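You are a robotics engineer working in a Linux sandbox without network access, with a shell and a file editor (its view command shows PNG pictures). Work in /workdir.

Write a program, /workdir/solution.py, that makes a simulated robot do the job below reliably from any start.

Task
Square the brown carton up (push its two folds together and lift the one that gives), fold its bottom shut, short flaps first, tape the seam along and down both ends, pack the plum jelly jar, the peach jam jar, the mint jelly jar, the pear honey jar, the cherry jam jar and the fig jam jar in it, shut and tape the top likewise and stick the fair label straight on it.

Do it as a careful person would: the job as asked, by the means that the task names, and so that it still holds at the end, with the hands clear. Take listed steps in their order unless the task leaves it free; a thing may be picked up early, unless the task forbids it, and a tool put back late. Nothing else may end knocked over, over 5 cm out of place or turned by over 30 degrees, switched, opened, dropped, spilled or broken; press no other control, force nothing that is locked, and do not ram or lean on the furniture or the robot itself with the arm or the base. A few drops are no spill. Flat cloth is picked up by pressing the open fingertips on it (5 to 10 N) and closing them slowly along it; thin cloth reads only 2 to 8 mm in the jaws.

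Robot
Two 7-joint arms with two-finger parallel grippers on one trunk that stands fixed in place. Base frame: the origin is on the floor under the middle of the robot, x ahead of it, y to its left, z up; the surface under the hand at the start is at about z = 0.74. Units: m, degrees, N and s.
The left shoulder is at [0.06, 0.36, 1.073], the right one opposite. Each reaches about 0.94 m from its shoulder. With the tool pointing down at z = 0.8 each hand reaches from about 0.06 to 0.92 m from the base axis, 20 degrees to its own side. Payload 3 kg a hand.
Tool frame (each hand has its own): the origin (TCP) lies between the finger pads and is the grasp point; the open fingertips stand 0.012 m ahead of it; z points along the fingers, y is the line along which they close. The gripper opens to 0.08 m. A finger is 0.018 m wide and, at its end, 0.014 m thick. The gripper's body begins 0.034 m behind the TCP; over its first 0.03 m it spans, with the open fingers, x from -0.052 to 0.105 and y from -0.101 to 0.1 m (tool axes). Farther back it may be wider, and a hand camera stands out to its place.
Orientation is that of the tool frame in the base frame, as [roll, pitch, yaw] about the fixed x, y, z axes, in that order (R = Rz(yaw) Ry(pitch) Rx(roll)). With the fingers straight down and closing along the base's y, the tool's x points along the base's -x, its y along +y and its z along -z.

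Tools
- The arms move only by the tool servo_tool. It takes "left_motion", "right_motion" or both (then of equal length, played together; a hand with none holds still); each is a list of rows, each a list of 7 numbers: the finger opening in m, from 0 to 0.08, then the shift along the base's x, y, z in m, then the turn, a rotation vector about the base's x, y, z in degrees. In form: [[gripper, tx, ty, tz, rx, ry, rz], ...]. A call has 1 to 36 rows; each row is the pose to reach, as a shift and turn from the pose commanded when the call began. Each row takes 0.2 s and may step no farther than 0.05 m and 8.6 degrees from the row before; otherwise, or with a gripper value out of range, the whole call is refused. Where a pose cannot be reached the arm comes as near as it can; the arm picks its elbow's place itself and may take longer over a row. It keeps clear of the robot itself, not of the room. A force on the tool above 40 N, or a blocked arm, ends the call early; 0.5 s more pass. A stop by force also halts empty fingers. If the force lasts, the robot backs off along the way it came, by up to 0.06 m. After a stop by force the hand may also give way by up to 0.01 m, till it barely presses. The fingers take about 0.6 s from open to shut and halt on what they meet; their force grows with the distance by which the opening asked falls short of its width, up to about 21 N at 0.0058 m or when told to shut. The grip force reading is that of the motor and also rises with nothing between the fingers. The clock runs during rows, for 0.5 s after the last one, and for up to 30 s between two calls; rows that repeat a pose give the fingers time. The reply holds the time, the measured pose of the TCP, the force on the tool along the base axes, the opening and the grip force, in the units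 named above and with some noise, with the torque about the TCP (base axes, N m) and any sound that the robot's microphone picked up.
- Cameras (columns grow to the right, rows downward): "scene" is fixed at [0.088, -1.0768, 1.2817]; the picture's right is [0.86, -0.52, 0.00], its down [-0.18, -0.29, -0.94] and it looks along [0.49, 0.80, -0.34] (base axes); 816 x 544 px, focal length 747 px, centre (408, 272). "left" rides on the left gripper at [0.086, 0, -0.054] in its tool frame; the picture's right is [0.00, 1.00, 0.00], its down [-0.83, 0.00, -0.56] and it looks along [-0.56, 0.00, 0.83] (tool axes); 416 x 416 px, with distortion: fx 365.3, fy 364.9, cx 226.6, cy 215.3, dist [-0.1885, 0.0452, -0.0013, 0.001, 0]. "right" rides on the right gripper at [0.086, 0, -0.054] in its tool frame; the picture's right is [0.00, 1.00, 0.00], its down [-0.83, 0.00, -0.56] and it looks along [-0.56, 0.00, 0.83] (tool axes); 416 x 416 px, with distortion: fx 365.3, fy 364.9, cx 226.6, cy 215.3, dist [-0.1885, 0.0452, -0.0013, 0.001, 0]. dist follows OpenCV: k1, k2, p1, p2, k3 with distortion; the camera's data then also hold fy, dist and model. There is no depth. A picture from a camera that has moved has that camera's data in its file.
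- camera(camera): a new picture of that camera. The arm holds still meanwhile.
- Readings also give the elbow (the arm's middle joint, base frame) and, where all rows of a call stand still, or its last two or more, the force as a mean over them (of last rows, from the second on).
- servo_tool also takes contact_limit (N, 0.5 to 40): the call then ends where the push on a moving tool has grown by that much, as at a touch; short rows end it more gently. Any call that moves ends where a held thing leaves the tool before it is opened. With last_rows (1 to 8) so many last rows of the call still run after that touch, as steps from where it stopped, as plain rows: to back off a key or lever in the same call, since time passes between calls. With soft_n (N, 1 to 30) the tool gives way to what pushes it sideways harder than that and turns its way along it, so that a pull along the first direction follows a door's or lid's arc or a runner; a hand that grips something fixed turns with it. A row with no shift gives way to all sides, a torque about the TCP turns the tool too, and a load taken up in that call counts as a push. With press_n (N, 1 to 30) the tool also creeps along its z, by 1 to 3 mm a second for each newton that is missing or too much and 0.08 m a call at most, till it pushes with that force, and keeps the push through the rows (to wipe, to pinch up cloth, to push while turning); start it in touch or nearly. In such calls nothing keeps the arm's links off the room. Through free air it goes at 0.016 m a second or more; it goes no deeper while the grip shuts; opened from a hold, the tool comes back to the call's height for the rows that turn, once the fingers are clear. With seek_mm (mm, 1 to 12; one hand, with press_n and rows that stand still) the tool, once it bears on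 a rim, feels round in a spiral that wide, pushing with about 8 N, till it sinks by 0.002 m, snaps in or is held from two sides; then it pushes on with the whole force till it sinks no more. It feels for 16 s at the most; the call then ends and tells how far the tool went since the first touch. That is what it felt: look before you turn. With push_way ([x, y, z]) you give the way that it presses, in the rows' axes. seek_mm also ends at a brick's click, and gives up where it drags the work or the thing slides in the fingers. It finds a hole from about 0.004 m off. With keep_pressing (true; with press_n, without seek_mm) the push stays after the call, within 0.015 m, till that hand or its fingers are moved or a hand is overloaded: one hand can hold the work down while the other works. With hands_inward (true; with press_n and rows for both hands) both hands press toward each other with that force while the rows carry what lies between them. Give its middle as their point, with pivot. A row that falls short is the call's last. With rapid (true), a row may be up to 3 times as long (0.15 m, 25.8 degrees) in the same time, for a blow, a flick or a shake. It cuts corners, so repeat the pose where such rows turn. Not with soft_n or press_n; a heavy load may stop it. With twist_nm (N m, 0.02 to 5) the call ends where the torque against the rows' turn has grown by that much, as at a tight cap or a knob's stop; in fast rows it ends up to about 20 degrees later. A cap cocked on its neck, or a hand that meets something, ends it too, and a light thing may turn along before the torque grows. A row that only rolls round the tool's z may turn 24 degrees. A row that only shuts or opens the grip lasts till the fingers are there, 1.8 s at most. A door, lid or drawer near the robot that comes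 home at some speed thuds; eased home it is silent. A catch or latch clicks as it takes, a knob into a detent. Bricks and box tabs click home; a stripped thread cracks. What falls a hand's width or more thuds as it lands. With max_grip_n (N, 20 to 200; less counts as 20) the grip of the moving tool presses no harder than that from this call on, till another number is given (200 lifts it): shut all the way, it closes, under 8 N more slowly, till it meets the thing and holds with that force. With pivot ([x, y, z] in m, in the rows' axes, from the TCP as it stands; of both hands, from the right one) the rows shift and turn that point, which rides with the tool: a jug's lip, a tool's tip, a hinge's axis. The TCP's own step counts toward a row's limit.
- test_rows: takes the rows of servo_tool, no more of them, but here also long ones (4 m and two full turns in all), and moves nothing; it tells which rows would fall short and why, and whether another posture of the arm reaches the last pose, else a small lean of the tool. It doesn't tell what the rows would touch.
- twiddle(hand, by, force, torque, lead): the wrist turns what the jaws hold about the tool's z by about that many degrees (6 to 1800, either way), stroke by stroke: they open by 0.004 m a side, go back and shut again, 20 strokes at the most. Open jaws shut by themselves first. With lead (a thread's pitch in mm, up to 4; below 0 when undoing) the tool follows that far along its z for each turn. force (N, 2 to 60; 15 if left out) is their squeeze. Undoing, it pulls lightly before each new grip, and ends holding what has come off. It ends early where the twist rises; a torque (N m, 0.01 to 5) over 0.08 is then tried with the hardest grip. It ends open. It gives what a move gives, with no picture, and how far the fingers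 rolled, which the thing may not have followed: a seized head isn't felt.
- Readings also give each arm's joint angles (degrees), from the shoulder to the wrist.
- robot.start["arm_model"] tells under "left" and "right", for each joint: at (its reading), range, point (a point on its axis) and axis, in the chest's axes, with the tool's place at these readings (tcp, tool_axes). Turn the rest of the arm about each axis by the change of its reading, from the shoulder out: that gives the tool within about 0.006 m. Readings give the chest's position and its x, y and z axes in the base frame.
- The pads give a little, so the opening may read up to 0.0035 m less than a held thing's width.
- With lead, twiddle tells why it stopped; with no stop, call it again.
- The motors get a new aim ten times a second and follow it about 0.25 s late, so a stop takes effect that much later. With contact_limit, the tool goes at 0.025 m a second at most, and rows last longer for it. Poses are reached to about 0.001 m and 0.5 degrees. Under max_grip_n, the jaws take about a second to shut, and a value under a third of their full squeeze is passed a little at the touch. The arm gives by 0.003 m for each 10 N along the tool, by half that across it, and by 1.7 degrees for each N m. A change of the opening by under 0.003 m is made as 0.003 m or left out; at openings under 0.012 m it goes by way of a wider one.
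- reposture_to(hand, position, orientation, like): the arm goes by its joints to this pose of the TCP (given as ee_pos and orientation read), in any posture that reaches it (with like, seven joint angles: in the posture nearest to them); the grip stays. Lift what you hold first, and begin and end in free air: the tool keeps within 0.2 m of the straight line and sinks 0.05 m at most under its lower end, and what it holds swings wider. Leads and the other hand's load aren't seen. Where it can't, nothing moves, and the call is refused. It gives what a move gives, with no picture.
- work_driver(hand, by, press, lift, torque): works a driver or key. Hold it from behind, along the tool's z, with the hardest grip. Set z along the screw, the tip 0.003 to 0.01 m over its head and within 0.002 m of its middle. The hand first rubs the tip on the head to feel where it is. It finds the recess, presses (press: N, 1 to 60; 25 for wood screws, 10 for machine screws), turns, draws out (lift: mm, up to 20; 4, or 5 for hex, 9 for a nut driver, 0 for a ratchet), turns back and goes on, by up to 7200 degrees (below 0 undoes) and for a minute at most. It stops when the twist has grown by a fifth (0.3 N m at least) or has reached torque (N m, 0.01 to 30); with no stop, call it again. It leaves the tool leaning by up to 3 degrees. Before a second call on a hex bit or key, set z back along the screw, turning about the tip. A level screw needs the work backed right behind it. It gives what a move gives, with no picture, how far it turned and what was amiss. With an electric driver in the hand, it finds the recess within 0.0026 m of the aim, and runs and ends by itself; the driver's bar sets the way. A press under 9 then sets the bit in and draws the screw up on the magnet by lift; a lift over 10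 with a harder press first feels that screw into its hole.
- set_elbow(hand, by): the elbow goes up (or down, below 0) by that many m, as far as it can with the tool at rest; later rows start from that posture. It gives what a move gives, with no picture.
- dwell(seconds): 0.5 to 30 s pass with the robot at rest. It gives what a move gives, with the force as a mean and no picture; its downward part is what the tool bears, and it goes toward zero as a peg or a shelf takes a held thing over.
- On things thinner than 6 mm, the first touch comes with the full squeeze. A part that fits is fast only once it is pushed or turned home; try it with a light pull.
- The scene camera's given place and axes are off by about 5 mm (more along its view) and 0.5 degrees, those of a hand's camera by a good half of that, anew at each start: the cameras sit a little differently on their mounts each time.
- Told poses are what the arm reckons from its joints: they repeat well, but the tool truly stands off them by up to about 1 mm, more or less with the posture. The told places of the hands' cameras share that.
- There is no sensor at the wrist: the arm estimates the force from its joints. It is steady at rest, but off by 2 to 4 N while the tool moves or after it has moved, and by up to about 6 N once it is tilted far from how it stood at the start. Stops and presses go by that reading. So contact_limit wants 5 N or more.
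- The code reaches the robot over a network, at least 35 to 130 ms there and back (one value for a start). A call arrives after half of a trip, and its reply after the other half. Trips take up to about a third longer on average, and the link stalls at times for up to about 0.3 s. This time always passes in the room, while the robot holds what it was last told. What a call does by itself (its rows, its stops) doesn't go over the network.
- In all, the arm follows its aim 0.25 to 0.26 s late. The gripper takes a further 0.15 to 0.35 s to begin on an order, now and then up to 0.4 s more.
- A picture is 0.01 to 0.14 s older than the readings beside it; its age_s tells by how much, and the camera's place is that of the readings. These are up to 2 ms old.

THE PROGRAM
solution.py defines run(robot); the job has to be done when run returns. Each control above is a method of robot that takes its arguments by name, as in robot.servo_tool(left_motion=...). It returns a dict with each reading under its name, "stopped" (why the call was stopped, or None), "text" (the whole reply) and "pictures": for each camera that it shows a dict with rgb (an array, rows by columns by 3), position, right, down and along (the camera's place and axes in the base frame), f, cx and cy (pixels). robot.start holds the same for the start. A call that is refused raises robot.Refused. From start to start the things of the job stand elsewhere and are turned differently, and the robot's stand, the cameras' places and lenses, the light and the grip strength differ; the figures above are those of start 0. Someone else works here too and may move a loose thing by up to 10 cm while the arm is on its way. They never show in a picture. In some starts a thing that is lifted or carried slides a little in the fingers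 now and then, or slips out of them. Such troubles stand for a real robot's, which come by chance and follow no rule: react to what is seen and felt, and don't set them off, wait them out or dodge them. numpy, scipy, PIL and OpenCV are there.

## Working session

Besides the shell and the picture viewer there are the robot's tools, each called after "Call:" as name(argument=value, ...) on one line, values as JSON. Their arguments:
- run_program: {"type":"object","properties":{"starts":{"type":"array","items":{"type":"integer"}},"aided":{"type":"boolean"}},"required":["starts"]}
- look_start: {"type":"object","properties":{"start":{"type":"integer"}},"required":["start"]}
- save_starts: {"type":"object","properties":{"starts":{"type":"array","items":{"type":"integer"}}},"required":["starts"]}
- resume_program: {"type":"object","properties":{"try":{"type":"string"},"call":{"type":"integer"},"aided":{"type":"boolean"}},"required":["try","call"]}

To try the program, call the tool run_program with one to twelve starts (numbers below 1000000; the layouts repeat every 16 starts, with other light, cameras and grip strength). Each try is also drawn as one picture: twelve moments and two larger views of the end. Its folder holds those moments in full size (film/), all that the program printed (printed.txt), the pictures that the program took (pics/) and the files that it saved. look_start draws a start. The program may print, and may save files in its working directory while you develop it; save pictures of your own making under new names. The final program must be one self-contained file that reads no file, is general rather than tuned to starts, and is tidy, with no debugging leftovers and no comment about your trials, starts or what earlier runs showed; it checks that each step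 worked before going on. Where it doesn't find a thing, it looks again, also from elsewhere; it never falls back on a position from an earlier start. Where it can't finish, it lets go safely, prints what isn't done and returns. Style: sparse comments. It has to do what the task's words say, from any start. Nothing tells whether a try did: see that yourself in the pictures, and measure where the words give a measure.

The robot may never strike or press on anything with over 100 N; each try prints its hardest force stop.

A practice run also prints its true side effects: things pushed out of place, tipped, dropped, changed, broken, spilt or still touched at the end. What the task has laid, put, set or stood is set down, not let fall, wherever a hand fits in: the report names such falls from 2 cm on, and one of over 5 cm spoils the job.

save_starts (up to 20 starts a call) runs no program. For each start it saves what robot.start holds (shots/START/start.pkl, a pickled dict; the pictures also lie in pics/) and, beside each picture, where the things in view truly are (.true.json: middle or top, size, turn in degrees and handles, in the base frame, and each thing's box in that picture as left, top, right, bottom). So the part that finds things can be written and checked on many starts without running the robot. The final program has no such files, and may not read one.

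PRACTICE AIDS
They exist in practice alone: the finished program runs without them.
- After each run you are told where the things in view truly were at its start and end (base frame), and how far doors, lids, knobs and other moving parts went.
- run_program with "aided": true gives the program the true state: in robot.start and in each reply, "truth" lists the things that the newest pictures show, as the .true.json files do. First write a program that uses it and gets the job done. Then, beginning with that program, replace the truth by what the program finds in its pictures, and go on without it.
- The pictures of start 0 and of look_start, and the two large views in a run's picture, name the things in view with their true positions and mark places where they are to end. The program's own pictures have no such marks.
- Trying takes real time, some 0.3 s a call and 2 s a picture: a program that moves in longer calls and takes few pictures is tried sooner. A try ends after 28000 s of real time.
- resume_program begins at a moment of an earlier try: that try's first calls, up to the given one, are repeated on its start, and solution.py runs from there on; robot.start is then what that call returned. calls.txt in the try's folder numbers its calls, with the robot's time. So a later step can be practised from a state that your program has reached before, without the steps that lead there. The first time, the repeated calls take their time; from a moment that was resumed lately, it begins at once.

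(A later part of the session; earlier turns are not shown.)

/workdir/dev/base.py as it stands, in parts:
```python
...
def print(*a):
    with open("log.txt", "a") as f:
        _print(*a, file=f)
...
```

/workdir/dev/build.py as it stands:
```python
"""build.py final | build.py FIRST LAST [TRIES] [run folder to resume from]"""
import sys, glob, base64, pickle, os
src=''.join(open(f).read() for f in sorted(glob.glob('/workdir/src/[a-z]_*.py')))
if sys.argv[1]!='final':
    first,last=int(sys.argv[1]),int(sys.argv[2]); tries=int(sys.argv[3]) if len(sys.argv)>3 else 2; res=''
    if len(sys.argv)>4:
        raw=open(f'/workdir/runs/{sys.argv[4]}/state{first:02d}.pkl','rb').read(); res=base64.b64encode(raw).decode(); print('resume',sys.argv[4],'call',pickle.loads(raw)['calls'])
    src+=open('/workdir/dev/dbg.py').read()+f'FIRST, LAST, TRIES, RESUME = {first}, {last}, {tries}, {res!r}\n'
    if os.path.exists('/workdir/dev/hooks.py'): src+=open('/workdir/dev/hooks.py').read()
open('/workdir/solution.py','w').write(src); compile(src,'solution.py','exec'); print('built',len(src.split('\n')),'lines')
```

```bash
cd /workdir; cat src/b_see.py src/e_poses.py
```

```text
# ---------------------------------------------------------------- seeing

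TABLE_COLOUR = vec(0.84, 1.0, 0.80)
# Tints are the shares of red, green and blue. The jams: plum, peach, mint, pear, cherry, fig.
JAMS = np.array([(0.39, 0.31, 0.30), (0.57, 0.32, 0.11), (0.26, 0.53, 0.21),
                 (0.45, 0.39, 0.15), (0.62, 0.22, 0.16), (0.49, 0.33, 0.18)])
GOLD, GLASS, GREEN, GREY = vec(0.5, 0.39, 0.11), vec(0.35, 0.35, 0.3), vec(0.32, 0.38, 0.3), vec(0.335, 0.345, 0.32)


def restored(rgb, blown):
    """Raises overexposed channels to what paper, card and tape have there."""
    (r, g, b), (r_blown, g_blown, b_blown) = np.moveaxis(rgb, -1, 0), np.moveaxis(blown, -1, 0)
    b = np.maximum(b, b_blown * np.where(g_blown, 1.4, 0.93 * g))
    g = np.maximum(g, g_blown * 1.07 * b)
    r = np.maximum(r, r_blown * np.minimum(1.82 * g - 0.87 * b, 1.36 * g))
    return np.float32(np.stack([r, g, b], -1))


class View:
    """A picture, in colours relative to the table's, and its camera."""

    def __init__(self, picture, gain=None, mount=np.zeros(6)):
        rgb = np.asarray(picture["rgb"], np.float32)
        if gain is None:
            green = (rgb[..., 1] + 1) / (rgb[..., 0] + 1)
            gain = TABLE_COLOUR / np.median(rgb[np.abs(green / np.quantile(green, 0.75) - 1) < 0.08] + 0.1, 0)
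        self.gain, self.rgb = gain, restored(rgb * np.float32(gain), rgb > 247)
        self.focal = vec(picture["f"], picture.get("fy", picture["f"]))
        self.centre = vec(picture["cx"], picture["cy"])
        self.dist = picture.get("dist", np.zeros(5))
        axes = np.array([picture["right"], picture["down"], picture["along"]], float)
        self.told = np.array(picture["position"], float), Rotation.from_matrix(axes).as_matrix()
        small = self.rgb[::4, ::4]
        self.card = is_card(small).astype(int) - is_table(small)
        self.remount(mount)

    def remount(self, mount):
        self.eye = self.told[0] + mount[:3] @ self.told[1]
        self.axes = Rotation.from_rotvec(mount[3:]).as_matrix() @ self.told[1]

    def project(self, points):
        q = (points - self.eye) @ self.axes.T
        xy = q[..., :2] / np.maximum(q[..., 2:], 0.01)
        x, y = xy[..., :1], xy[..., 1:]
        r2 = np.minimum(x * x + y * y, 1.5)
        k1, k2, p1, p2, k3 = self.dist
        skew = np.concatenate([2 * p1 * x * y + p2 * (r2 + 2 * x * x), p1 * (r2 + 2 * y * y) + 2 * p2 * x * y], -1)
        return (xy * (1 + r2 * (k1 + r2 * (k2 + r2 * k3))) + skew) * self.focal + self.centre

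    def shows(self, uv, margin=0):
        return ((uv >= margin) & (uv <= vec(*self.rgb.shape[1::-1]) - 1 - margin)).all(-1)

    def sample(self, uv):
        return cv2.remap(self.rgb, uv.astype(np.float32), None, cv2.INTER_LINEAR)

    def along(self, start, end):
        return self.sample(self.project(np.linspace(start, end, 40)[None]))[0]

    def plan(self, corner, size, step):
        """The level plane through corner, from above: rows run along x, columns along y."""
        x, y = np.meshgrid(np.arange(0, size[0], step), np.arange(0, size[1], step), indexing="ij")
        return self.sample(self.project(corner + np.stack([x, y, 0 * x], -1)))


def disc(radius):
    k = np.arange(-math.ceil(radius), math.ceil(radius) + 1)
    return (np.hypot(*np.meshgrid(k, k)) <= radius).astype(np.uint8)


def warmth(rgb):
    """Above zero on card, tape and the gun, below zero on the table."""
    return rgb[..., 0] - 1.03 * rgb[..., 1]


def is_table(rgb):
    r, g, b = np.moveaxis(rgb, -1, 0)
    return (r < 0.94 * g) & (r > 0.7 * g) & (b < 0.95 * g) & (g > 0.25)


def is_red(rgb):
    return (rgb[..., 0] > 0.6) & (rgb[..., 0] > 2.2 * rgb[..., 1]) & (rgb[..., 2] > 0.65 * rgb[..., 1])


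def is_card(rgb):
    r, g, b = np.moveaxis(rgb, -1, 0)
    return (r > 1.12 * g) & (r < 1.5 * g) & (b < 0.82 * g) & (b > 0.45 * g)


def is_tape(rgb):
    r, g, b = np.moveaxis(rgb, -1, 0)
    return (b < 0.47 * r) & (r > 1.25 * g)


def whiteness(rgb):
    return rgb[..., 2] - 1.1


def paperness(rgb):
    """Above zero on paper in any light, below zero on card, tape and the table."""
    r, g, b = np.moveaxis(rgb, -1, 0)
    return np.minimum(b - 0.7 * r, 2 * (r - 0.92 * g))


def tint(rgb):
    return rgb / rgb.sum(-1, keepdims=True).clip(0.01)


def unlike(rgb, shares):
    return np.linalg.norm(tint(rgb) - np.float32(shares), axis=-1)


def jar_side(view, lid):
    """Colours on the side of an upright jar that faces the camera."""
    facing = math.degrees(math.atan2(*(view.eye - lid)[1::-1]))
    side = np.array([[lid + 0.026 * heading(facing + a) - down * Z for a in range(-50, 51, 10)]
                     for down in np.linspace(0.022, 0.058, 10)])
    return view.sample(view.project(side)).reshape(-1, 3)


def gingham(rgb):
    r, g, b = np.moveaxis(rgb, -1, 0)
    return (r > 0.8) & (r > 0.95 * g) & (np.abs(g - 1.06 * b) < 0.11 * r)


def lid_centre(view, guess, least=0.6):
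    step, half = 0.0004, 0.04
    corner = guess - vec(half, half, 0)
    mask = gingham(view.plan(corner, (2 * half, 2 * half), step)).astype(np.float32)
    inner, outer = disc(0.023 / step), disc(0.026 / step)
    pad = (len(outer) - len(inner)) // 2
    score = cv2.matchTemplate(mask, (2.0 * np.pad(inner, pad) - outer).astype(np.float32), cv2.TM_CCORR)
    if score.max() < least * inner.sum():
        return None
    at = np.argwhere(score >= 0.99 * score.max()).mean(0) + len(outer) // 2
    centre = corner + step * vec(*at, 0)
    rim = centre + 0.027 * np.array([X, -X, Y, -Y])
    return centre if view.shows(view.project(rim)).all() else None


def find_lids(view):
    """Middles of the chequered lids of all upright jars in the view, some of them twice."""
    step, corner, lids = 0.002, vec(0.5, -0.84, LID), []
    blurred = cv2.GaussianBlur(view.plan(corner, (0.52, 1.48), step), (0, 0), 2)
    r, g = blurred[..., 0], blurred[..., 1]
    # A lid that glare has bleached must stand out more clearly as a disc.
    for redness, least in ((1.22, 0.6), (1.03, 0.84)):
        pink = gingham(blurred) & (r > redness * g) & (g > 0.6)
        cores = cv2.erode(pink.astype(np.uint8), disc(7), borderValue=0)
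        middles = cv2.connectedComponentsWithStats(cores)[3][1:]
        lids += [lid_centre(view, corner + step * vec(row, column, 0), least) for column, row in middles]
    return [lid for lid in lids if lid is not None and is_table(jar_side(view, lid)).mean() < 0.8]


# ---------------------------------------------------------------- poses on the carton

ROLLER = 0.012
GUN_GRIP = vec(0.033, 0, -0.004)
GUN_ROLLER = vec(0.208, -0.034, 0)
# The gun is gripped at the tilt at which its handle rests against the hand, so that it cannot sag.
GUN_TILT = 16
LABEL_N = -0.034


def pinch(hinge, along, out, bend, opening=None):
    """Pose that holds a long flap by its faces; it runs from the hinge along, and faces out."""
    z = -(along * cosd(bend) + out * sind(bend))
    y = out * cosd(bend) - along * sind(bend)
    return hinge - 0.055 * z, np.column_stack([np.cross(y, z), y, z]), opening


def nip(tips, ahead, pitch, opening=None):
    """Pose with one finger above the other, pointing ahead and down to the given point."""
    z, y = ahead * cosd(pitch) - Z * sind(pitch), Z * cosd(pitch) + ahead * sind(pitch)
    return tips - 0.012 * z, np.column_stack([np.cross(y, z), y, z]), opening


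def gun_hold(gun):
    yaw = turn(Z, gun[2])
    return vec(*gun[:2], TABLE + 0.024) + GUN_GRIP[0] * yaw[:, 0], yaw @ turn(Y, 0.5 - GUN_TILT) @ DOWN


class Sleeve:
    """The carton lying on a long wall: x runs through it, away from the robot, and y to the left fold."""

    def __init__(self, p):
        self.origin, self.axes, self.corner = vec(p[0], p[1], TABLE), turn(Z, p[2] + 90), p[3]

    def at(self, x, y, z):
        return self.origin + self.axes @ vec(x, y, z)

    def edge(self, point, R, opening):
        """Pose with the camera-side edge of the fingertips at the point."""
        return point - self.axes @ R @ vec(0.009, 0, 0.012), self.axes @ R, opening

    def on_flat(self, h, press):
        y, z = (0.06, 0.0086) if h == "left" else (-0.2, 0.0121)
        return touch(self.at(0, y, z - press), lean(SIDE[h] * self.axes[:, 1], 0), Z, 0.08)

    def fold(self, h, y, z, tilt):
        inward = -SIDE[h] * Y
        return self.edge(self.at(0, y, z), tool(inward * sind(tilt) - Z * cosd(tilt), inward), 0.04)

    def left_fold(self, gap, tilt=6):
        return self.fold("left", LONG / 2 + gap, 0.0006 + 0.018 * sind(tilt), tilt)

    def right_fold(self, gap, corner=1):
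        return self.fold("right", -LONG / 2 - SHORT * cosd(corner) - gap, BOARD + SHORT * sind(corner), 12)

    def right_wall(self, corner, gap=0.0):
        up, out = vec(-cosd(corner), sind(corner)), vec(-sind(corner), -cosd(corner))
        below = -up if corner > 78 else vec(sind(12), -cosd(12))
        y, z = vec(-LONG / 2 - gap, BOARD) + SHORT * up + BOARD * out + 0.015 * below
        return self.fold("right", y, z, 12)

    def lower_flap(self, back, above):
        tip = self.at(-HIGH / 2 - FLAP + 0.007 - back, -0.03, BOARD + above)
        return self.edge(tip, turn(Y, -58) @ DOWN, 0.07)

    def upper_flap(self):
        hinge = self.at(-HIGH / 2, -SHORT * cosd(self.corner), 1.5 * BOARD + SHORT * sind(self.corner))
        return pinch(hinge, -self.axes[:, 0], Z, 8, 0.06)


class Box:
    """The standing carton: l runs along its seam, away from the robot, n to the left, z up from its rim.

    A flap's angle is 0 when it stands straight up and 90 when it is shut."""

    def __init__(self, p, upright):
        self.origin, self.yaw = vec(p[0], p[1], rim_height(upright)), p[2]
        self.l, self.n = heading(p[2]), heading(p[2] + 90)

    def at(self, l, n, z):
        return self.origin + l * self.l + n * self.n + z * Z

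    def flap(self, out, angle, r, off):
        """A point r from the hinge and off the middle of the board, and the flap's outward normal."""
        half, drop = (HALF_N, 0) if abs(out @ self.n) > 0.5 else (HALF_L, 0.004)
        normal = out * cosd(angle) + Z * sind(angle)
        hinge = self.at(0, 0, -drop) + (half - BOARD / 2) * out
        return hinge + r * (Z * cosd(angle) - out * sind(angle)) + off * normal, normal

    def lid(self, l, n):
        """Middle of the lid of a packed jar; towards the ends it stands on the short flaps."""
        return vec(*self.at(l, n, 0)[:2], LID + BOARD + (0.004 if l else 0))

    def pinch(self, opening=None):
        return pinch(self.at(0, HALF_N - BOARD / 2, 0), Z, self.n, 2, opening)

    def push_short(self, h, angle, gap=0.0):
        out = -SIDE[h] * self.l
        r = np.interp(angle, (0, 50, 90, 130), (0.052, 0.042, 0.028, 0.026))
        R = turn(np.cross(Z, out), np.interp(angle, (0, 60), (-10, 8))) @ lean(SIDE[h] * self.n, 10)
        point, normal = self.flap(out, angle, r, BOARD / 2 + gap)
        return touch(point, R, normal, 0.08, -out)

    def pull_short(self, h, angle, gap=0.0):
        """The outer finger takes a spread short flap by its edge, then by its face, near the hand's own side."""
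        out, aside = -SIDE[h] * self.l, SIDE[h] * self.n
        R, opening = lean(aside, 15), 0.08
        if h == "right":
            R, opening = turn(self.n, np.interp(angle, (-60, 20), (-6, 0))) @ R, 0.045
        if angle < 0:
            edge = self.flap(out, angle, FLAP, BOARD / 2)[0]
            return touch(edge + 0.013 * R[:, 2] + gap * out + 0.048 * aside, R, out, opening, out)
        point, normal = self.flap(out, angle, 0.061, BOARD / 2 + gap)
        return touch(point + 0.048 * aside, R, normal, opening, out)

    def push_long(self, h, angle, gap=0.0):
        out, tilt = SIDE[h] * self.n, max(24, 18 + 0.15 * angle)
        R = lean(out, tilt)
        if angle < -tilt:
            edge = self.flap(out, angle, FLAP, BOARD / 2)[0]
            return touch(edge + 0.024 * R[:, 2] + gap * R[:, 0], R, R[:, 0], 0.06)
        point, normal = self.flap(out, angle, 0.05, BOARD / 2 + gap)
        return touch(point, R, normal, 0.06)

    def spread_long(self, h, angle, gap=0.0):
        out = SIDE[h] * self.n
        point, normal = self.flap(out, angle, 0.054, -BOARD / 2 - gap - 0.004 * (angle > -5))
        return touch(point, lean(out, 10), -normal, 0.06)

    def spread_short(self, h, angle, gap=0.0):
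        out = -SIDE[h] * self.l
        R, opening = lean(SIDE[h] * self.n, 12), 0.06
        if h == "right":
            R, opening = turn(self.n, np.interp(angle, (-45, 0), (-12, -3))) @ R, 0.036
        point, normal = self.flap(out, angle, 0.05, -BOARD / 2 - gap)
        return touch(point, R, -normal, opening, -out)

    def clamp(self, angle, press=0.0):
        """One fingertip on each long flap near the robot's end; the jaws close along the flaps' arcs."""
        point = self.flap(self.n, angle, 0.056, BOARD / 2)[0] - self.origin
        opening = np.clip(2 * point @ self.n, 0.03, 0.08)
        return touch(self.at(-0.072, 0, point[2] - press), lean(-self.l, 12), Z, opening)

    def steady(self, above, tilt=38):
        return touch(self.at(0.03, 0.056, BOARD / 2 + above), lean(self.n, tilt), Z, 0.07)

    def pin_label(self, above):
        return touch(self.at(0.038, LABEL_N, BOARD / 2 + above), lean(self.l, 18), Z, 0.03)

    def roller(self, l, z, swing):
        """Pose of the hand that holds the gun's roller there; at swing 0 the gun hangs straight down."""
        x, across = self.l * sind(swing) - Z * cosd(swing), -self.n
        gun = np.column_stack([x, np.cross(across, x), across])
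        return self.at(l, 0, z) + gun @ (GUN_GRIP - GUN_ROLLER), gun @ turn(Y, -GUN_TILT) @ DOWN

    def squeeze(self, h, roll, height, gap):
        """The fingertips on a long wall, rolled about the axis across the carton."""
        out, tilt = SIDE[h] * self.n, 9 * cosd(roll)
        R = turn(self.n, roll) @ tool(-out * cosd(tilt) - Z * sind(tilt), -Z)
        return touch(vec(*self.origin[:2], TABLE + height) + (HALF_N + gap) * out, R, out, 0.08)
```

```bash
cd /workdir; cat src/c_fit.py; tail -30 runs/092_start180/log.txt
```

```text
def block(corner, a, b, c):
    return corner + np.array(list(product((0, 1), repeat=3))) @ np.array([a, b, c])


def drum(foot, radius, height):
    ring = radius * np.array([heading(a) for a in range(0, 360, 12)])
    return foot + np.vstack([ring, ring + height * Z])


def outline(view, solids):
    """Points on the silhouette of convex solids, as weights of their corners, with pixel and outward normal."""
    corners = np.vstack(solids)
    pixels = view.project(corners).astype(np.float32)
    mask = np.zeros(view.rgb.shape[:2], np.uint8)
    rims, normals, first = [], [], 0
    for solid in solids:
        hull = first + cv2.convexHull(pixels[first:first + len(solid)], returnPoints=False).ravel()
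        first += len(solid)
        ring = []
        for i, j in zip(hull, np.roll(hull, -1)):
            count = max(1, round(np.linalg.norm(corners[i] - corners[j]) / 0.005))
            weights = np.zeros((count + 1, len(corners)))
            weights[:, j] = np.linspace(0, 1, count + 1)
            weights[:, i] += 1 - weights[:, j]
            uv = view.project(weights @ corners)
            ring.append(uv)
            along = np.diff(uv, axis=0)
            rims.append((weights[1:] + weights[:-1]) / 2)
            normals.append(along[:, ::-1] * (1, -1) / (np.linalg.norm(along, axis=1)[:, None] + 1e-9))
        cv2.fillPoly(mask, [np.round(np.clip(np.vstack(ring), -2000, 2000) * 16).astype(np.int32)], 1, shift=4)
    rims, normals = np.vstack(rims), np.vstack(normals)
    uv = view.project(rims @ corners)
    free = view.shows(uv, 6)
    for out in (2, 5):
        free &= cv2.remap(mask, (uv + out * normals).astype(np.float32)[None], None, cv2.INTER_NEAREST)[0] == 0
    return rims[free], uv[free], normals[free]


def nearest_edges(view, uv, normals, reach, feature):
    """Pixels along each normal to the nearest place where the feature drops below zero; NaN where it doesn't."""
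    offsets = np.arange(-reach - 4, reach + 4.1, 0.5)
    at = uv[:, None] + offsets[:, None] * normals[:, None]
    value = np.where(view.shows(at), feature(view.sample(at)), np.nan)
    drop = value[:, :-4] - value[:, 4:]
    peak = (drop[:, 6:-6] >= drop[:, 5:-7]) & (drop[:, 6:-6] > drop[:, 7:-5]) & (drop[:, 6:-6] > 0.04)
    peak &= (value[:, 3:-13] > 0.02) & (value[:, 13:-3] < -0.03)
    rows = np.arange(len(uv))
    best = np.where(peak, np.abs(offsets[8:-8]) - 12 * np.minimum(drop[:, 6:-6], 0.3), np.inf).argmin(1)
    a, b, c = (drop[rows, best + k] for k in (5, 6, 7))
    return np.where(peak[rows, best], offsets[8:-8][best] + 0.25 * (a - c) / (a - 2 * b + c - 1e-9), np.nan)


def fit_outline(views, shape, guess, spread, feature=warmth):
    """Moves the numbers of a shape until its silhouette lies on the edges in the views.

    Returns them with the share of the silhouette that found an edge, and their uncertainty."""
    guess, spread = np.array(guess, float), np.array(spread, float)
    now = guess.copy()
    for reach in (28, 20, 14, 9, 6, 4, 3, 3):
        solids = shape(now)
        nudged = [np.vstack(shape(now + 0.01 * step)) for step in np.diag(spread)]
        slopes, gaps = [np.zeros((0, len(now)))], [[]]
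        for view in views:
            rims, uv, normals = outline(view, solids)
            if len(uv):
                gaps.append(nearest_edges(view, uv, normals, reach, feature))
                slopes.append(np.array([((view.project(rims @ c) - uv) * normals).sum(1) / 0.01 for c in nudged]).T)
        gaps, slopes = np.concatenate(gaps), np.vstack(slopes)
        found = np.isfinite(gaps)
        gap, slope, move = gaps[found], slopes[found], np.zeros(len(now))
        for scale in (reach, reach / 2, reach / 4, reach / 4):
            weight = 0.3 / (1 + ((gap - slope @ move) / scale) ** 2) ** 2
            normal = slope.T * weight @ slope + np.eye(len(now))
            move = np.linalg.solve(normal, slope.T * weight @ gap + (guess - now) / spread)
        now += move * spread
    share = (np.abs(gap - slope @ move) < 1.5).sum() / max(len(gaps), 30)
    return now, share, np.sqrt(np.diag(np.linalg.inv(normal))) * spread


def tube(centre, l, n, h, corner, upper, lower):
    """Walls and flaps of the carton; flap angles in the order +l, -l, +n, -n, with 0 in line with the wall."""
    e = l * cosd(corner) + n * sind(corner)
    across = l * sind(corner) - n * cosd(corner)
    solids = []
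    for k, (middle, out, along, half) in enumerate((
            (l * LONG / 2, across, e * SHORT, HIGH / 2 - 0.004), (-l * LONG / 2, -across, e * SHORT, HIGH / 2 - 0.004),
            (e * SHORT / 2, n, l * LONG, HIGH / 2), (-e * SHORT / 2, -n, l * LONG, HIGH / 2))):
        solids.append(block(centre + middle - along / 2 - h * half, along, out * BOARD, 2 * half * h))
        width = along - 0.007 * unit(along)
        for way, angle in ((h, upper[k]), (-h, lower[k])):
            face = out * cosd(angle) + way * sind(angle)
            hinge = centre + middle + out * BOARD / 2 + way * half
            reach = FLAP * (way * cosd(angle) - out * sind(angle))
            solids.append(block(hinge - width / 2 - face * BOARD / 2, width, face * BOARD, reach))
    return solids


def lying_shape(p):
    """p: middle of the wall on the table, yaw of the way from the left fold to the right one, corner angle."""
    l = heading(p[2])
    centre = vec(p[0], p[1], TABLE + BOARD) + SHORT / 2 * (l * cosd(p[3]) + Z * sind(p[3]))
    return tube(centre, l, Z, np.cross(l, Z), p[3], np.zeros(4), np.zeros(4))


def standing_shape(p, upright=False):
    """p: middle, yaw along the seam, corner angle, angles of the four upper flaps."""
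    centre = vec(p[0], p[1], rim_height(upright) - HIGH / 2)
    flaps = np.where(p[4:] > 80, 90, p[4:])
    return tube(centre, heading(p[2]), heading(p[2] + 90), Z, p[3], flaps, np.full(4, 90 * upright))


def rim_height(upright):
    return TABLE + HIGH + (BOARD / 2 if upright else FLAP)


def gun_shape(p):
    """p: the place on the handle 85 mm from its end, yaw towards the head, radius of the roll, -1 if upside down."""
    o, x, y = vec(p[0], p[1], TABLE), heading(p[2]), np.sign(p[4]) * heading(p[2] + 90)
    return [block(o - 0.084 * x - 0.011 * y + 0.017 * Z, 0.131 * x, 0.022 * y, 0.024 * Z),
            drum(o + 0.107 * x + 0.027 * y + 0.004 * Z, p[3], 0.048)]


def label_shape(p, z=LABEL_Z):
    u, v = heading(p[2]), heading(p[2] + 90)
    return [block(vec(p[0], p[1], z) - 0.05 * u - 0.038 * v, 0.1 * u, 0.076 * v, 0.0002 * Z)]


def held_label_shape(p, hand):
    """p: its end's place along and across the fingers, its turn between them, its droop."""
    R = hand[1] @ turn(Y, p[2])
    bend = hand[0] + hand[1] @ vec(p[1], 0, p[0]) + R @ vec(-0.038, 0, 0.025)
    return [block(bend, 0.076 * R[:, 0], R @ way, 0.0002 * R[:, 1]) for way in (-0.025 * Z, 0.075 * turn(X, p[3]) @ Z)]


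def fallen_shape(p):
    """p: middle of a jar that lies on its side, yaw towards its lid."""
    return [vec(p[0], p[1], TABLE + 0.026) + drum(-0.032 * Z, 0.025, 0.064) @ tool(heading(p[2]), Z).T]


def feeder_shape(p):
    u, v = heading(p[2]), heading(p[2] + 90)
    return [block(vec(p[0], p[1], TABLE) - 0.05 * u - 0.06 * v, 0.142 * u, 0.12 * v, 0.075 * Z)]


def room(point, solids):
    """Level distance from the point to the nearest solid."""
    hulls = [cv2.convexHull(solid[:, :2].astype(np.float32)) for solid in solids]
    return min([-cv2.pointPolygonTest(hull, (point[0], point[1]), True) for hull in hulls], default=1.0)


def hindrance(pose, solids):
    """How deep the fingers, the body or the camera of a hand would sink into the solids."""
    p, R, opening = pose
    body = [(x, y, -0.034) for x, half in ((-0.052, 0.03), (-0.032, 0.1), (0.032, 0.1), (0.067, 0.04), (0.105, 0.04))
            for y in np.linspace(-half, half, 5)]
    points = p + np.array(body + [(0, y, 0.012) for y in (opening / 2 + 0.007, -opening / 2 - 0.007)]) @ R.T
    return max(np.clip(1.5 - room(point, [solid]) / 0.012, 0, 1) ** 2 * (solid[:, 2].max() - point[2])
               for point in points for solid in solids)


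def patches(views, z, test, close=0, trim=0, nearest=0.53):
    """Connected patches on the level z above the table top that pass the colour test in any view, as points."""
    step, corner = 0.002, vec(nearest, -0.8, z)
    mask = np.any([test(view.plan(corner, (0.55, 1.4), step)) for view in views], 0).astype(np.uint8)
    mask = cv2.morphologyEx(mask, cv2.MORPH_CLOSE, disc(close / step))
    mask = cv2.morphologyEx(mask, cv2.MORPH_OPEN, disc(trim / step))
    count, names = cv2.connectedComponents(mask)
    return [corner[:2] + step * np.argwhere(names == name) for name in range(1, count)]


def bounds(points):
    """Middle, long side, short side and yaw of the long side of the smallest rectangle round the points."""
    middle, (a, b), yaw = cv2.minAreaRect(points.astype(np.float32))
    return vec(*middle), max(a, b), min(a, b), yaw if a > b else yaw + 90


def nearest_turn(yaw, to, period):
    return to + (yaw - to + period / 2) % period - period / 2


def best_fit(views, shape, guesses, spread, least, feature=warmth):
    """The first guess is the expected one; another has to fit clearly better."""
    fits = [fit_outline(views, shape, guess, spread, feature) for guess in guesses]
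    numbers, share, _ = max(fits, key=lambda fit: fit[1] + 0.06 * (fit is fits[0]), default=(None, 0, None))
    return numbers if share >= least else None


def find_gun(view):
    hubs = [p.mean(0) for p in patches([view], TABLE + 0.055, is_red, 0.004, 0.024)]
    bars = [bounds(p) for p in patches([view], TABLE + 0.04, is_red, 0.004, 0.007)]
    guesses = []
    for middle, long, _, axis in (bar for bar in bars if bar[1] > 0.08 and bar[2] < 0.05):
        for hub in (hub for hub in hubs if 0.09 < apart(hub, middle) < 0.16):
            yaw = math.degrees(math.atan2(*(hub - middle)[::-1])) - 12
            guesses.append([*(hub - 0.11 * heading(yaw + 14)[:2]), yaw, 0.054, 1])
        # Upside down, a grey plate hides most of the roll.
        for yaw in (axis, axis + 180):
            x, y = heading(yaw), heading(yaw + 90)
            o = vec(*middle, TABLE + 0.05) + (long / 2 - 0.033) * x
            plate, roll = (view.along(o + 0.085 * x - s * y, o + 0.125 * x - s * y) for s in (0.01, 0.066))
            if np.median(unlike(plate, GREY)) < 0.04 and np.median(warmth(roll)) > 0.1:
                guesses.append([*o[:2], nearest_turn(yaw, 0, 360), 0.054, -1])
    return best_fit([view], gun_shape, guesses, (0.02, 0.02, 8, 0.003, 0.01), 0.5)


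def find_label(view, z=LABEL_Z):
    guesses = []
    for patch in patches([view], z, lambda rgb: whiteness(rgb) > 0, 0.012, 0.028):
        middle, long, short, yaw = bounds(patch)
        if abs(long - 0.1) < 0.02 and abs(short - 0.076) < 0.015:
            ends = vec(*middle, z) + np.outer((0.038, -0.038), heading(yaw))
            bars = view.sample(view.project(ends[:, None] + np.outer(np.linspace(-0.03, 0.03, 20), heading(yaw + 90))))
            guesses.append([*middle, nearest_turn(yaw + 180 * warmth(bars).mean(1).argmax(), 0, 360)])
    return best_fit([view], lambda p: label_shape(p, z), guesses, (0.01, 0.01, 5), 0.4, whiteness)


def find_flat_carton(views):
    guesses = []
    for patch in patches(views, TABLE + 0.008, is_card, 0.01, 0.03):
        middle, long, short, yaw = bounds(patch)
        if long > 0.28 and short > 0.18:
            yaw = nearest_turn(yaw, -90, 180)
            guesses.append([*(middle - SHORT / 2 * heading(yaw)[:2]), yaw, 2])
    return best_fit(views, lying_shape, guesses, (0.02, 0.02, 8, 0.3), 0.5)


def jam_colour(view, lid):
    """Mean of the most colourful places on the side of the jar."""
    tints = tint(jar_side(view, lid))
    return tints[np.argsort(np.ptp(tints, axis=1))[-35:]].mean(0)


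def fallen_score(view, middles, yaw):
    """How well the view shows jam, a pale glass neck and a gold lid along a jar that lies at each of the middles."""
    def size(v):
        return np.linalg.norm(v, axis=-1) + 1e-6

    def hues(ring, *alongs):
        points = np.hstack([middles + ring + along * heading(yaw) for along in alongs])
        return tint(view.sample(view.project(points))) - GLASS

    def share(found, hue, least):
        alike = ((found * hue).sum(-1) / size(found) / size(hue) - 0.85) / 0.1
        return (alike.clip(0, 1) * (size(found) / least - 1).clip(0, 1)).mean(1)

    middles = np.c_[middles, np.full(len(middles), TABLE + 0.026)][:, None]
    side = np.cross(view.eye - middles, heading(yaw))
    side /= size(side)[..., None]
    arc = 0.025 * np.hstack([np.cross(heading(yaw), side) * cosd(a) + side * sind(a) for a in range(-54, 55, 18)])
    body = hues(arc, 0.013, -0.026)
    jam = np.median(body, 1, keepdims=True)
    flanks = share(hues(0.029 * np.hstack([side, -side]), 0.013, -0.006, -0.026), jam, 0.065)
    neck = (1 / (1 + (size(hues(arc, 0.0205)) / 0.12) ** 3)).mean(1)
    lid = share(hues(arc, 0.0255, 0.029), GOLD - GLASS, 0.08)
    return share(body, jam, 0.035) ** 2 * share(jam, jam, 0.05) * (1 - 0.7 * flanks) * neck * lid


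def find_fallen_jar(view, near):
    """A jar on its side, clear of the things near."""
    gold = patches([view], TABLE + 0.05, lambda rgb: unlike(rgb, GOLD) < 0.08, 0.004, nearest=0.51)
    bands = [p for patch in gold for p in patch if p[0] < 0.98]
    fits = []
    for yaw in range(0, 360, 10) if bands else ():
        middles = bands - 0.0275 * heading(yaw)[:2]
        scores = fallen_score(view, middles, yaw)
        fits += [(score, *middle, yaw) for score, middle in zip(scores, middles) if score > 0.45]
    guess = next((fit[1:] for fit in sorted(fits, reverse=True) if room(fit[1:], near) > 0.018), None)
    return guess and fit_outline([view], fallen_shape, guess, (0.001, 0.001, 2), lambda rgb: unlike(rgb, GREEN) / 0.05 - 1)[0]


def overlap(views, solids):
    """How much more card than table the solids cover in the views."""
    total = 0
    for view in views:
        mask = np.zeros(view.card.shape, np.uint8)
        for solid in solids:
            cv2.fillConvexPoly(mask, cv2.convexHull(np.clip(view.project(solid) / 4, -999, 999).astype(np.int32)), 1)
        total += view.card[mask > 0].sum()
    return total


def find_carton(views, shape, guesses, spread):
    found = best_fit(views, shape, guesses, spread, 0.55)
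    if found is None:
        shifts = np.arange(-0.12, 0.13, 0.03)
        places = [guess + np.r_[dx, dy, yaw, np.zeros(len(guess) - 3)]
                  for guess, dx, dy, yaw in product(guesses[:3], shifts, shifts, range(-45, 46, 15))]
        places.sort(key=lambda p: -overlap(views, shape(p)))
        found = best_fit(views, shape, places[:5], spread, 0.45)
    return found


def camera_mount(sightings, lids):
    """Offset of a hand camera that brings its sightings (view, lid number, pixel) of the same lids together."""
    spread = vec(0.003, 0.003, 0.003, 0.006, 0.006, 0.006)

    def misfit(p):
        places = np.array(lids) + np.pad(p[6:].reshape(-1, 2), ((0, 0), (0, 1))) * 0.01
        for view, _, _ in sightings:
            view.remount(p[:6] * spread)
        return np.concatenate([(view.project(places[k]) - uv) / 0.6 for view, k, uv in sightings] + [p[:6]])

    fit = least_squares(misfit, np.zeros(6 + 2 * len(lids)), loss="soft_l1", f_scale=2)
    return fit.x[:6] * spread, np.abs(fit.fun[:-6]).max() * 0.6
    MOVED plum jelly jar [0.63  0.517 0.876] -> [0.63  0.512 0.803] 93.0 89
#76 105s lower:617<set_down:879 | l [0.63,0.52,0.775] F[1,-1,-2] o0.0651 g38 m57/4  C[0.756,-0.047,0.742] -83.0/0 
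    MOVED plum jelly jar [0.63  0.512 0.803] -> [0.63  0.512 0.77 ] 93.0 89
#77 106s set_down:880<put_down:876 | l [0.63,0.52,0.775] F[1,-1,-1] o0.0781 g0 m57/4  C[0.756,-0.047,0.742] -83.0/0 
    MOVED plum jelly jar [0.63  0.512 0.77 ] -> [0.63  0.52  0.766] 91.0 90
#78 108s set_down:882<put_down:876 | l [0.63,0.52,0.8] F[0,0,-1] o0.0781 g0 m56/4  C[0.756,-0.047,0.742] -83.0/0 
#79 108s set_down:883<put_down:876 | l [0.629,0.52,0.874] F[0,0,0] o0.0781 g0 m55/4  C[0.756,-0.047,0.742] -83.0/0 
#80 113s see_fallen:918<stand_jar:997 | l [0.576,0.457,0.96] F[-1,0,-1] o0.0781 g0 m43/4  C[0.756,-0.047,0.742] -83.0/0 
#82 116s take_fallen:983<stand_jar:1012 | l [0.611,0.517,0.832] F[-1,2,2] o0.0671 g0 m15/6  C[0.756,-0.047,0.742] -83.0/0 
#83 120s lower:617<take_fallen:984 | l [0.612,0.517,0.767] F[-2,3,0] o0.0671 g0 m8/6 q[-50,46,36,133,24,-24,-54]  C[0.756,-0.047,0.742] -83.0/0 
#84 121s shut:630<take_fallen:986 | l [0.612,0.517,0.767] F[-3,2,0] o0.0515 g38 m8/6 q[-50,46,36,133,24,-25,-54]  C[0.756,-0.047,0.742] -83.0/0 
#85 122s stand_jar:1013<stand_jar:1651 | l [0.611,0.517,0.827] F[-3,3,-4] o0.0515 g38 m15/6  C[0.756,-0.047,0.742] -83.0/0 
#86 125s put_down:875<stand_jar:1014 | l [0.604,0.52,0.826] F[1,-8,-1] o0.0515 g38 m40/2  C[0.756,-0.047,0.742] -83.0/0 
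#87 128s lower:617<set_down:879 | l [0.605,0.52,0.793] F[2,-7,-1] o0.0515 g38 m37/2  C[0.756,-0.047,0.742] -83.0/0 
#88 128s set_down:880<put_down:876 | l [0.605,0.52,0.793] F[2,-7,0] o0.0694 g0 m37/2  C[0.756,-0.047,0.742] -83.0/0 
#89 130s set_down:882<put_down:876 | l [0.605,0.52,0.818] F[1,-6,0] o0.0694 g0 m40/2  C[0.756,-0.047,0.742] -83.0/0 
#90 130s set_down:883<put_down:876 | l [0.605,0.52,0.833] F[3,-9,-3] o0.0694 g0 m41/2  C[0.756,-0.047,0.742] -83.0/0 
#91 133s stand_jar:1015<stand_jar:1651 | l [0.605,0.52,0.983] F[-1,-2,-1] o0.0694 g0 m53/4  C[0.756,-0.047,0.742] -83.0/0 
@@@ STOOD
!!! TROUBLE a jar had fallen over
#92 134s wait:634<let_go:859 | l [0.605,0.52,0.983] F[-2,-1,-1] o0.0694 g0 m53/4 | r [0.521,-0.45,1.1] F[-2,0,1] o0.0799 g0 m43/4  C[0.756,-0.047,0.742] -83.0/0 
#93 135s attempt:849<let_go:869 | r [0.521,-0.45,1.151] F[-2,2,0] o0.0799 g0 m49/4  C[0.756,-0.047,0.742] -83.0/0 
#94 136s attempt:849<let_go:870 | r [0.521,-0.45,1.15] F[-2,1,1] o0.0799 g0 m49/4  C[0.756,-0.047,0.742] -83.0/0 
#95 137s wait:634<let_go:859 | l [0.605,0.52,0.983] F[-1,0,0] o0.0694 g0 m53/4 | r [0.521,-0.45,1.15] F[-2,1,1] o0.0799 g0 m49/4  C[0.756,-0.047,0.742] -83.0/0 
#96 138s attempt:849<let_go:869 | l [0.605,0.52,1.033] F[-1,-2,-2] o0.0795 g0 m56/4  C[0.756,-0.047,0.742] -83.0/0 
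#97 139s attempt:849<let_go:870 | l [0.604,0.52,1.08] F[1,0,-2] o0.0795 g0 m60/4  C[0.756,-0.047,0.742] -83.0/0 
#98 141s reposture:638<attempt:849 | l [0.58,0.319,1.101] F[-1,-1,0] o0.0795 g0 m53/4 q[-11,-6,15,121,2,65,3]  C[0.756,-0.047,0.742] -83.0/0 
#99 143s reposture:638<attempt:849 | r [0.579,-0.45,1.1] F[-2,2,-1] o0.0799 g0 m54/4 q[-12,-5,2,120,0,65,-10]  C[0.756,-0.047,0.742] -83.0/0 bbf:0 rbf:-0
#100 144s wait:634 | l [0.58,0.32,1.1] F[0,0,0] o0.0795 g0 m53/4 | r [0.579,-0.45,1.1] F[-2,2,-1] o0.0799 g0 m54/4  C[0.756,-0.047,0.742] -83.0/0 bbf:0 rbf:-0
=== STEP 1 checking the hand cameras, after call 100, real 681 s
```

```bash
cd /workdir; python dev/build.py final; python - <<'E'
import ast,re
src=open('solution.py').read(); t=ast.parse(src)
names=set()
for n in ast.walk(t):
    if isinstance(n,(ast.FunctionDef,ast.ClassDef)): names.add(n.name)
for n in t.body:
    if isinstance(n,ast.Assign):
        for x in ast.walk(n.targets[0]):
            if isinstance(x,ast.Name): names.add(x.id)
print('once only:',[n for n in names if len(re.findall(r'\b'+n+r'\b',src))<2])
attrs=set(re.findall(r'self\.(\w+)',src)); print('attr once:',[a for a in attrs if len(re.findall(r'\.'+a+r'\b',src))<2])
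print('longest',max(map(len,src.split('\n'))))
for w in ('open(','truth','pickle','print(','TODO','start '): print(w,[i+1 for i,l in enumerate(src.split('\n')) if w in l])
E
python -m pyflakes solution.py 2>&1 | head; grep -n "#" solution.py; cp solution.py keep/sol_093.py; cp -r src keep/src_093
```

```text
built 1524 lines
once only: []
attr once: ['see_fallen', 'held_label', 'overbend', 'press_label', 'open_folds', 'trace', 'slide_flat', 'name_jars', 'lay_label', 'lay_tape', 'stand_jar', 'rows', 'is_taped', 'turn_gun_over', 'peel_label', 'hover_over_gun']
longest 133
open( []
truth []
pickle []
print( [1519, 1522]
TODO []
start  [1267]
python3.13: No module named pyflakes
72:# ---------------------------------------------------------------- seeing
75:# Tints are the shares of red, green and blue. The jams: plum, peach, mint, pear, cherry, fig.
216:    # A lid that glare has bleached must stand out more clearly as a disc.
420:        # Upside down, a grey plate hides most of the roll.
531:# ---------------------------------------------------------------- moving
532:# A pose is (position, axes, opening); an item that is None or left out stays as it is.
650:# ---------------------------------------------------------------- poses on the carton
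655:# The gun is gripped at the tilt at which its handle rests against the hand, so that it cannot sag.
812:# ---------------------------------------------------------------- the job
814:# Where the carton is worked on (x, y, yaw), chosen so that both arms reach all round it.
822:# Openings for a jar that lies on its side.
825:# Hand, l, n and the hand's yaw for which its fingers fit between the jars.
885:    # ------------------------------------------------------------ looking
953:    # ------------------------------------------------------------ jars
1041:                # The farthest jars are taken by the fingertips.
1096:    # ------------------------------------------------------------ squaring up
1200:    # ------------------------------------------------------------ flaps
1208:        # The pads would drag the carton up by a flap that hangs down, so they first give way along its arc.
1284:    # ------------------------------------------------------------ tape
1406:    # ------------------------------------------------------------ label
1495:# What is done, how, and how often it may be tried.
```

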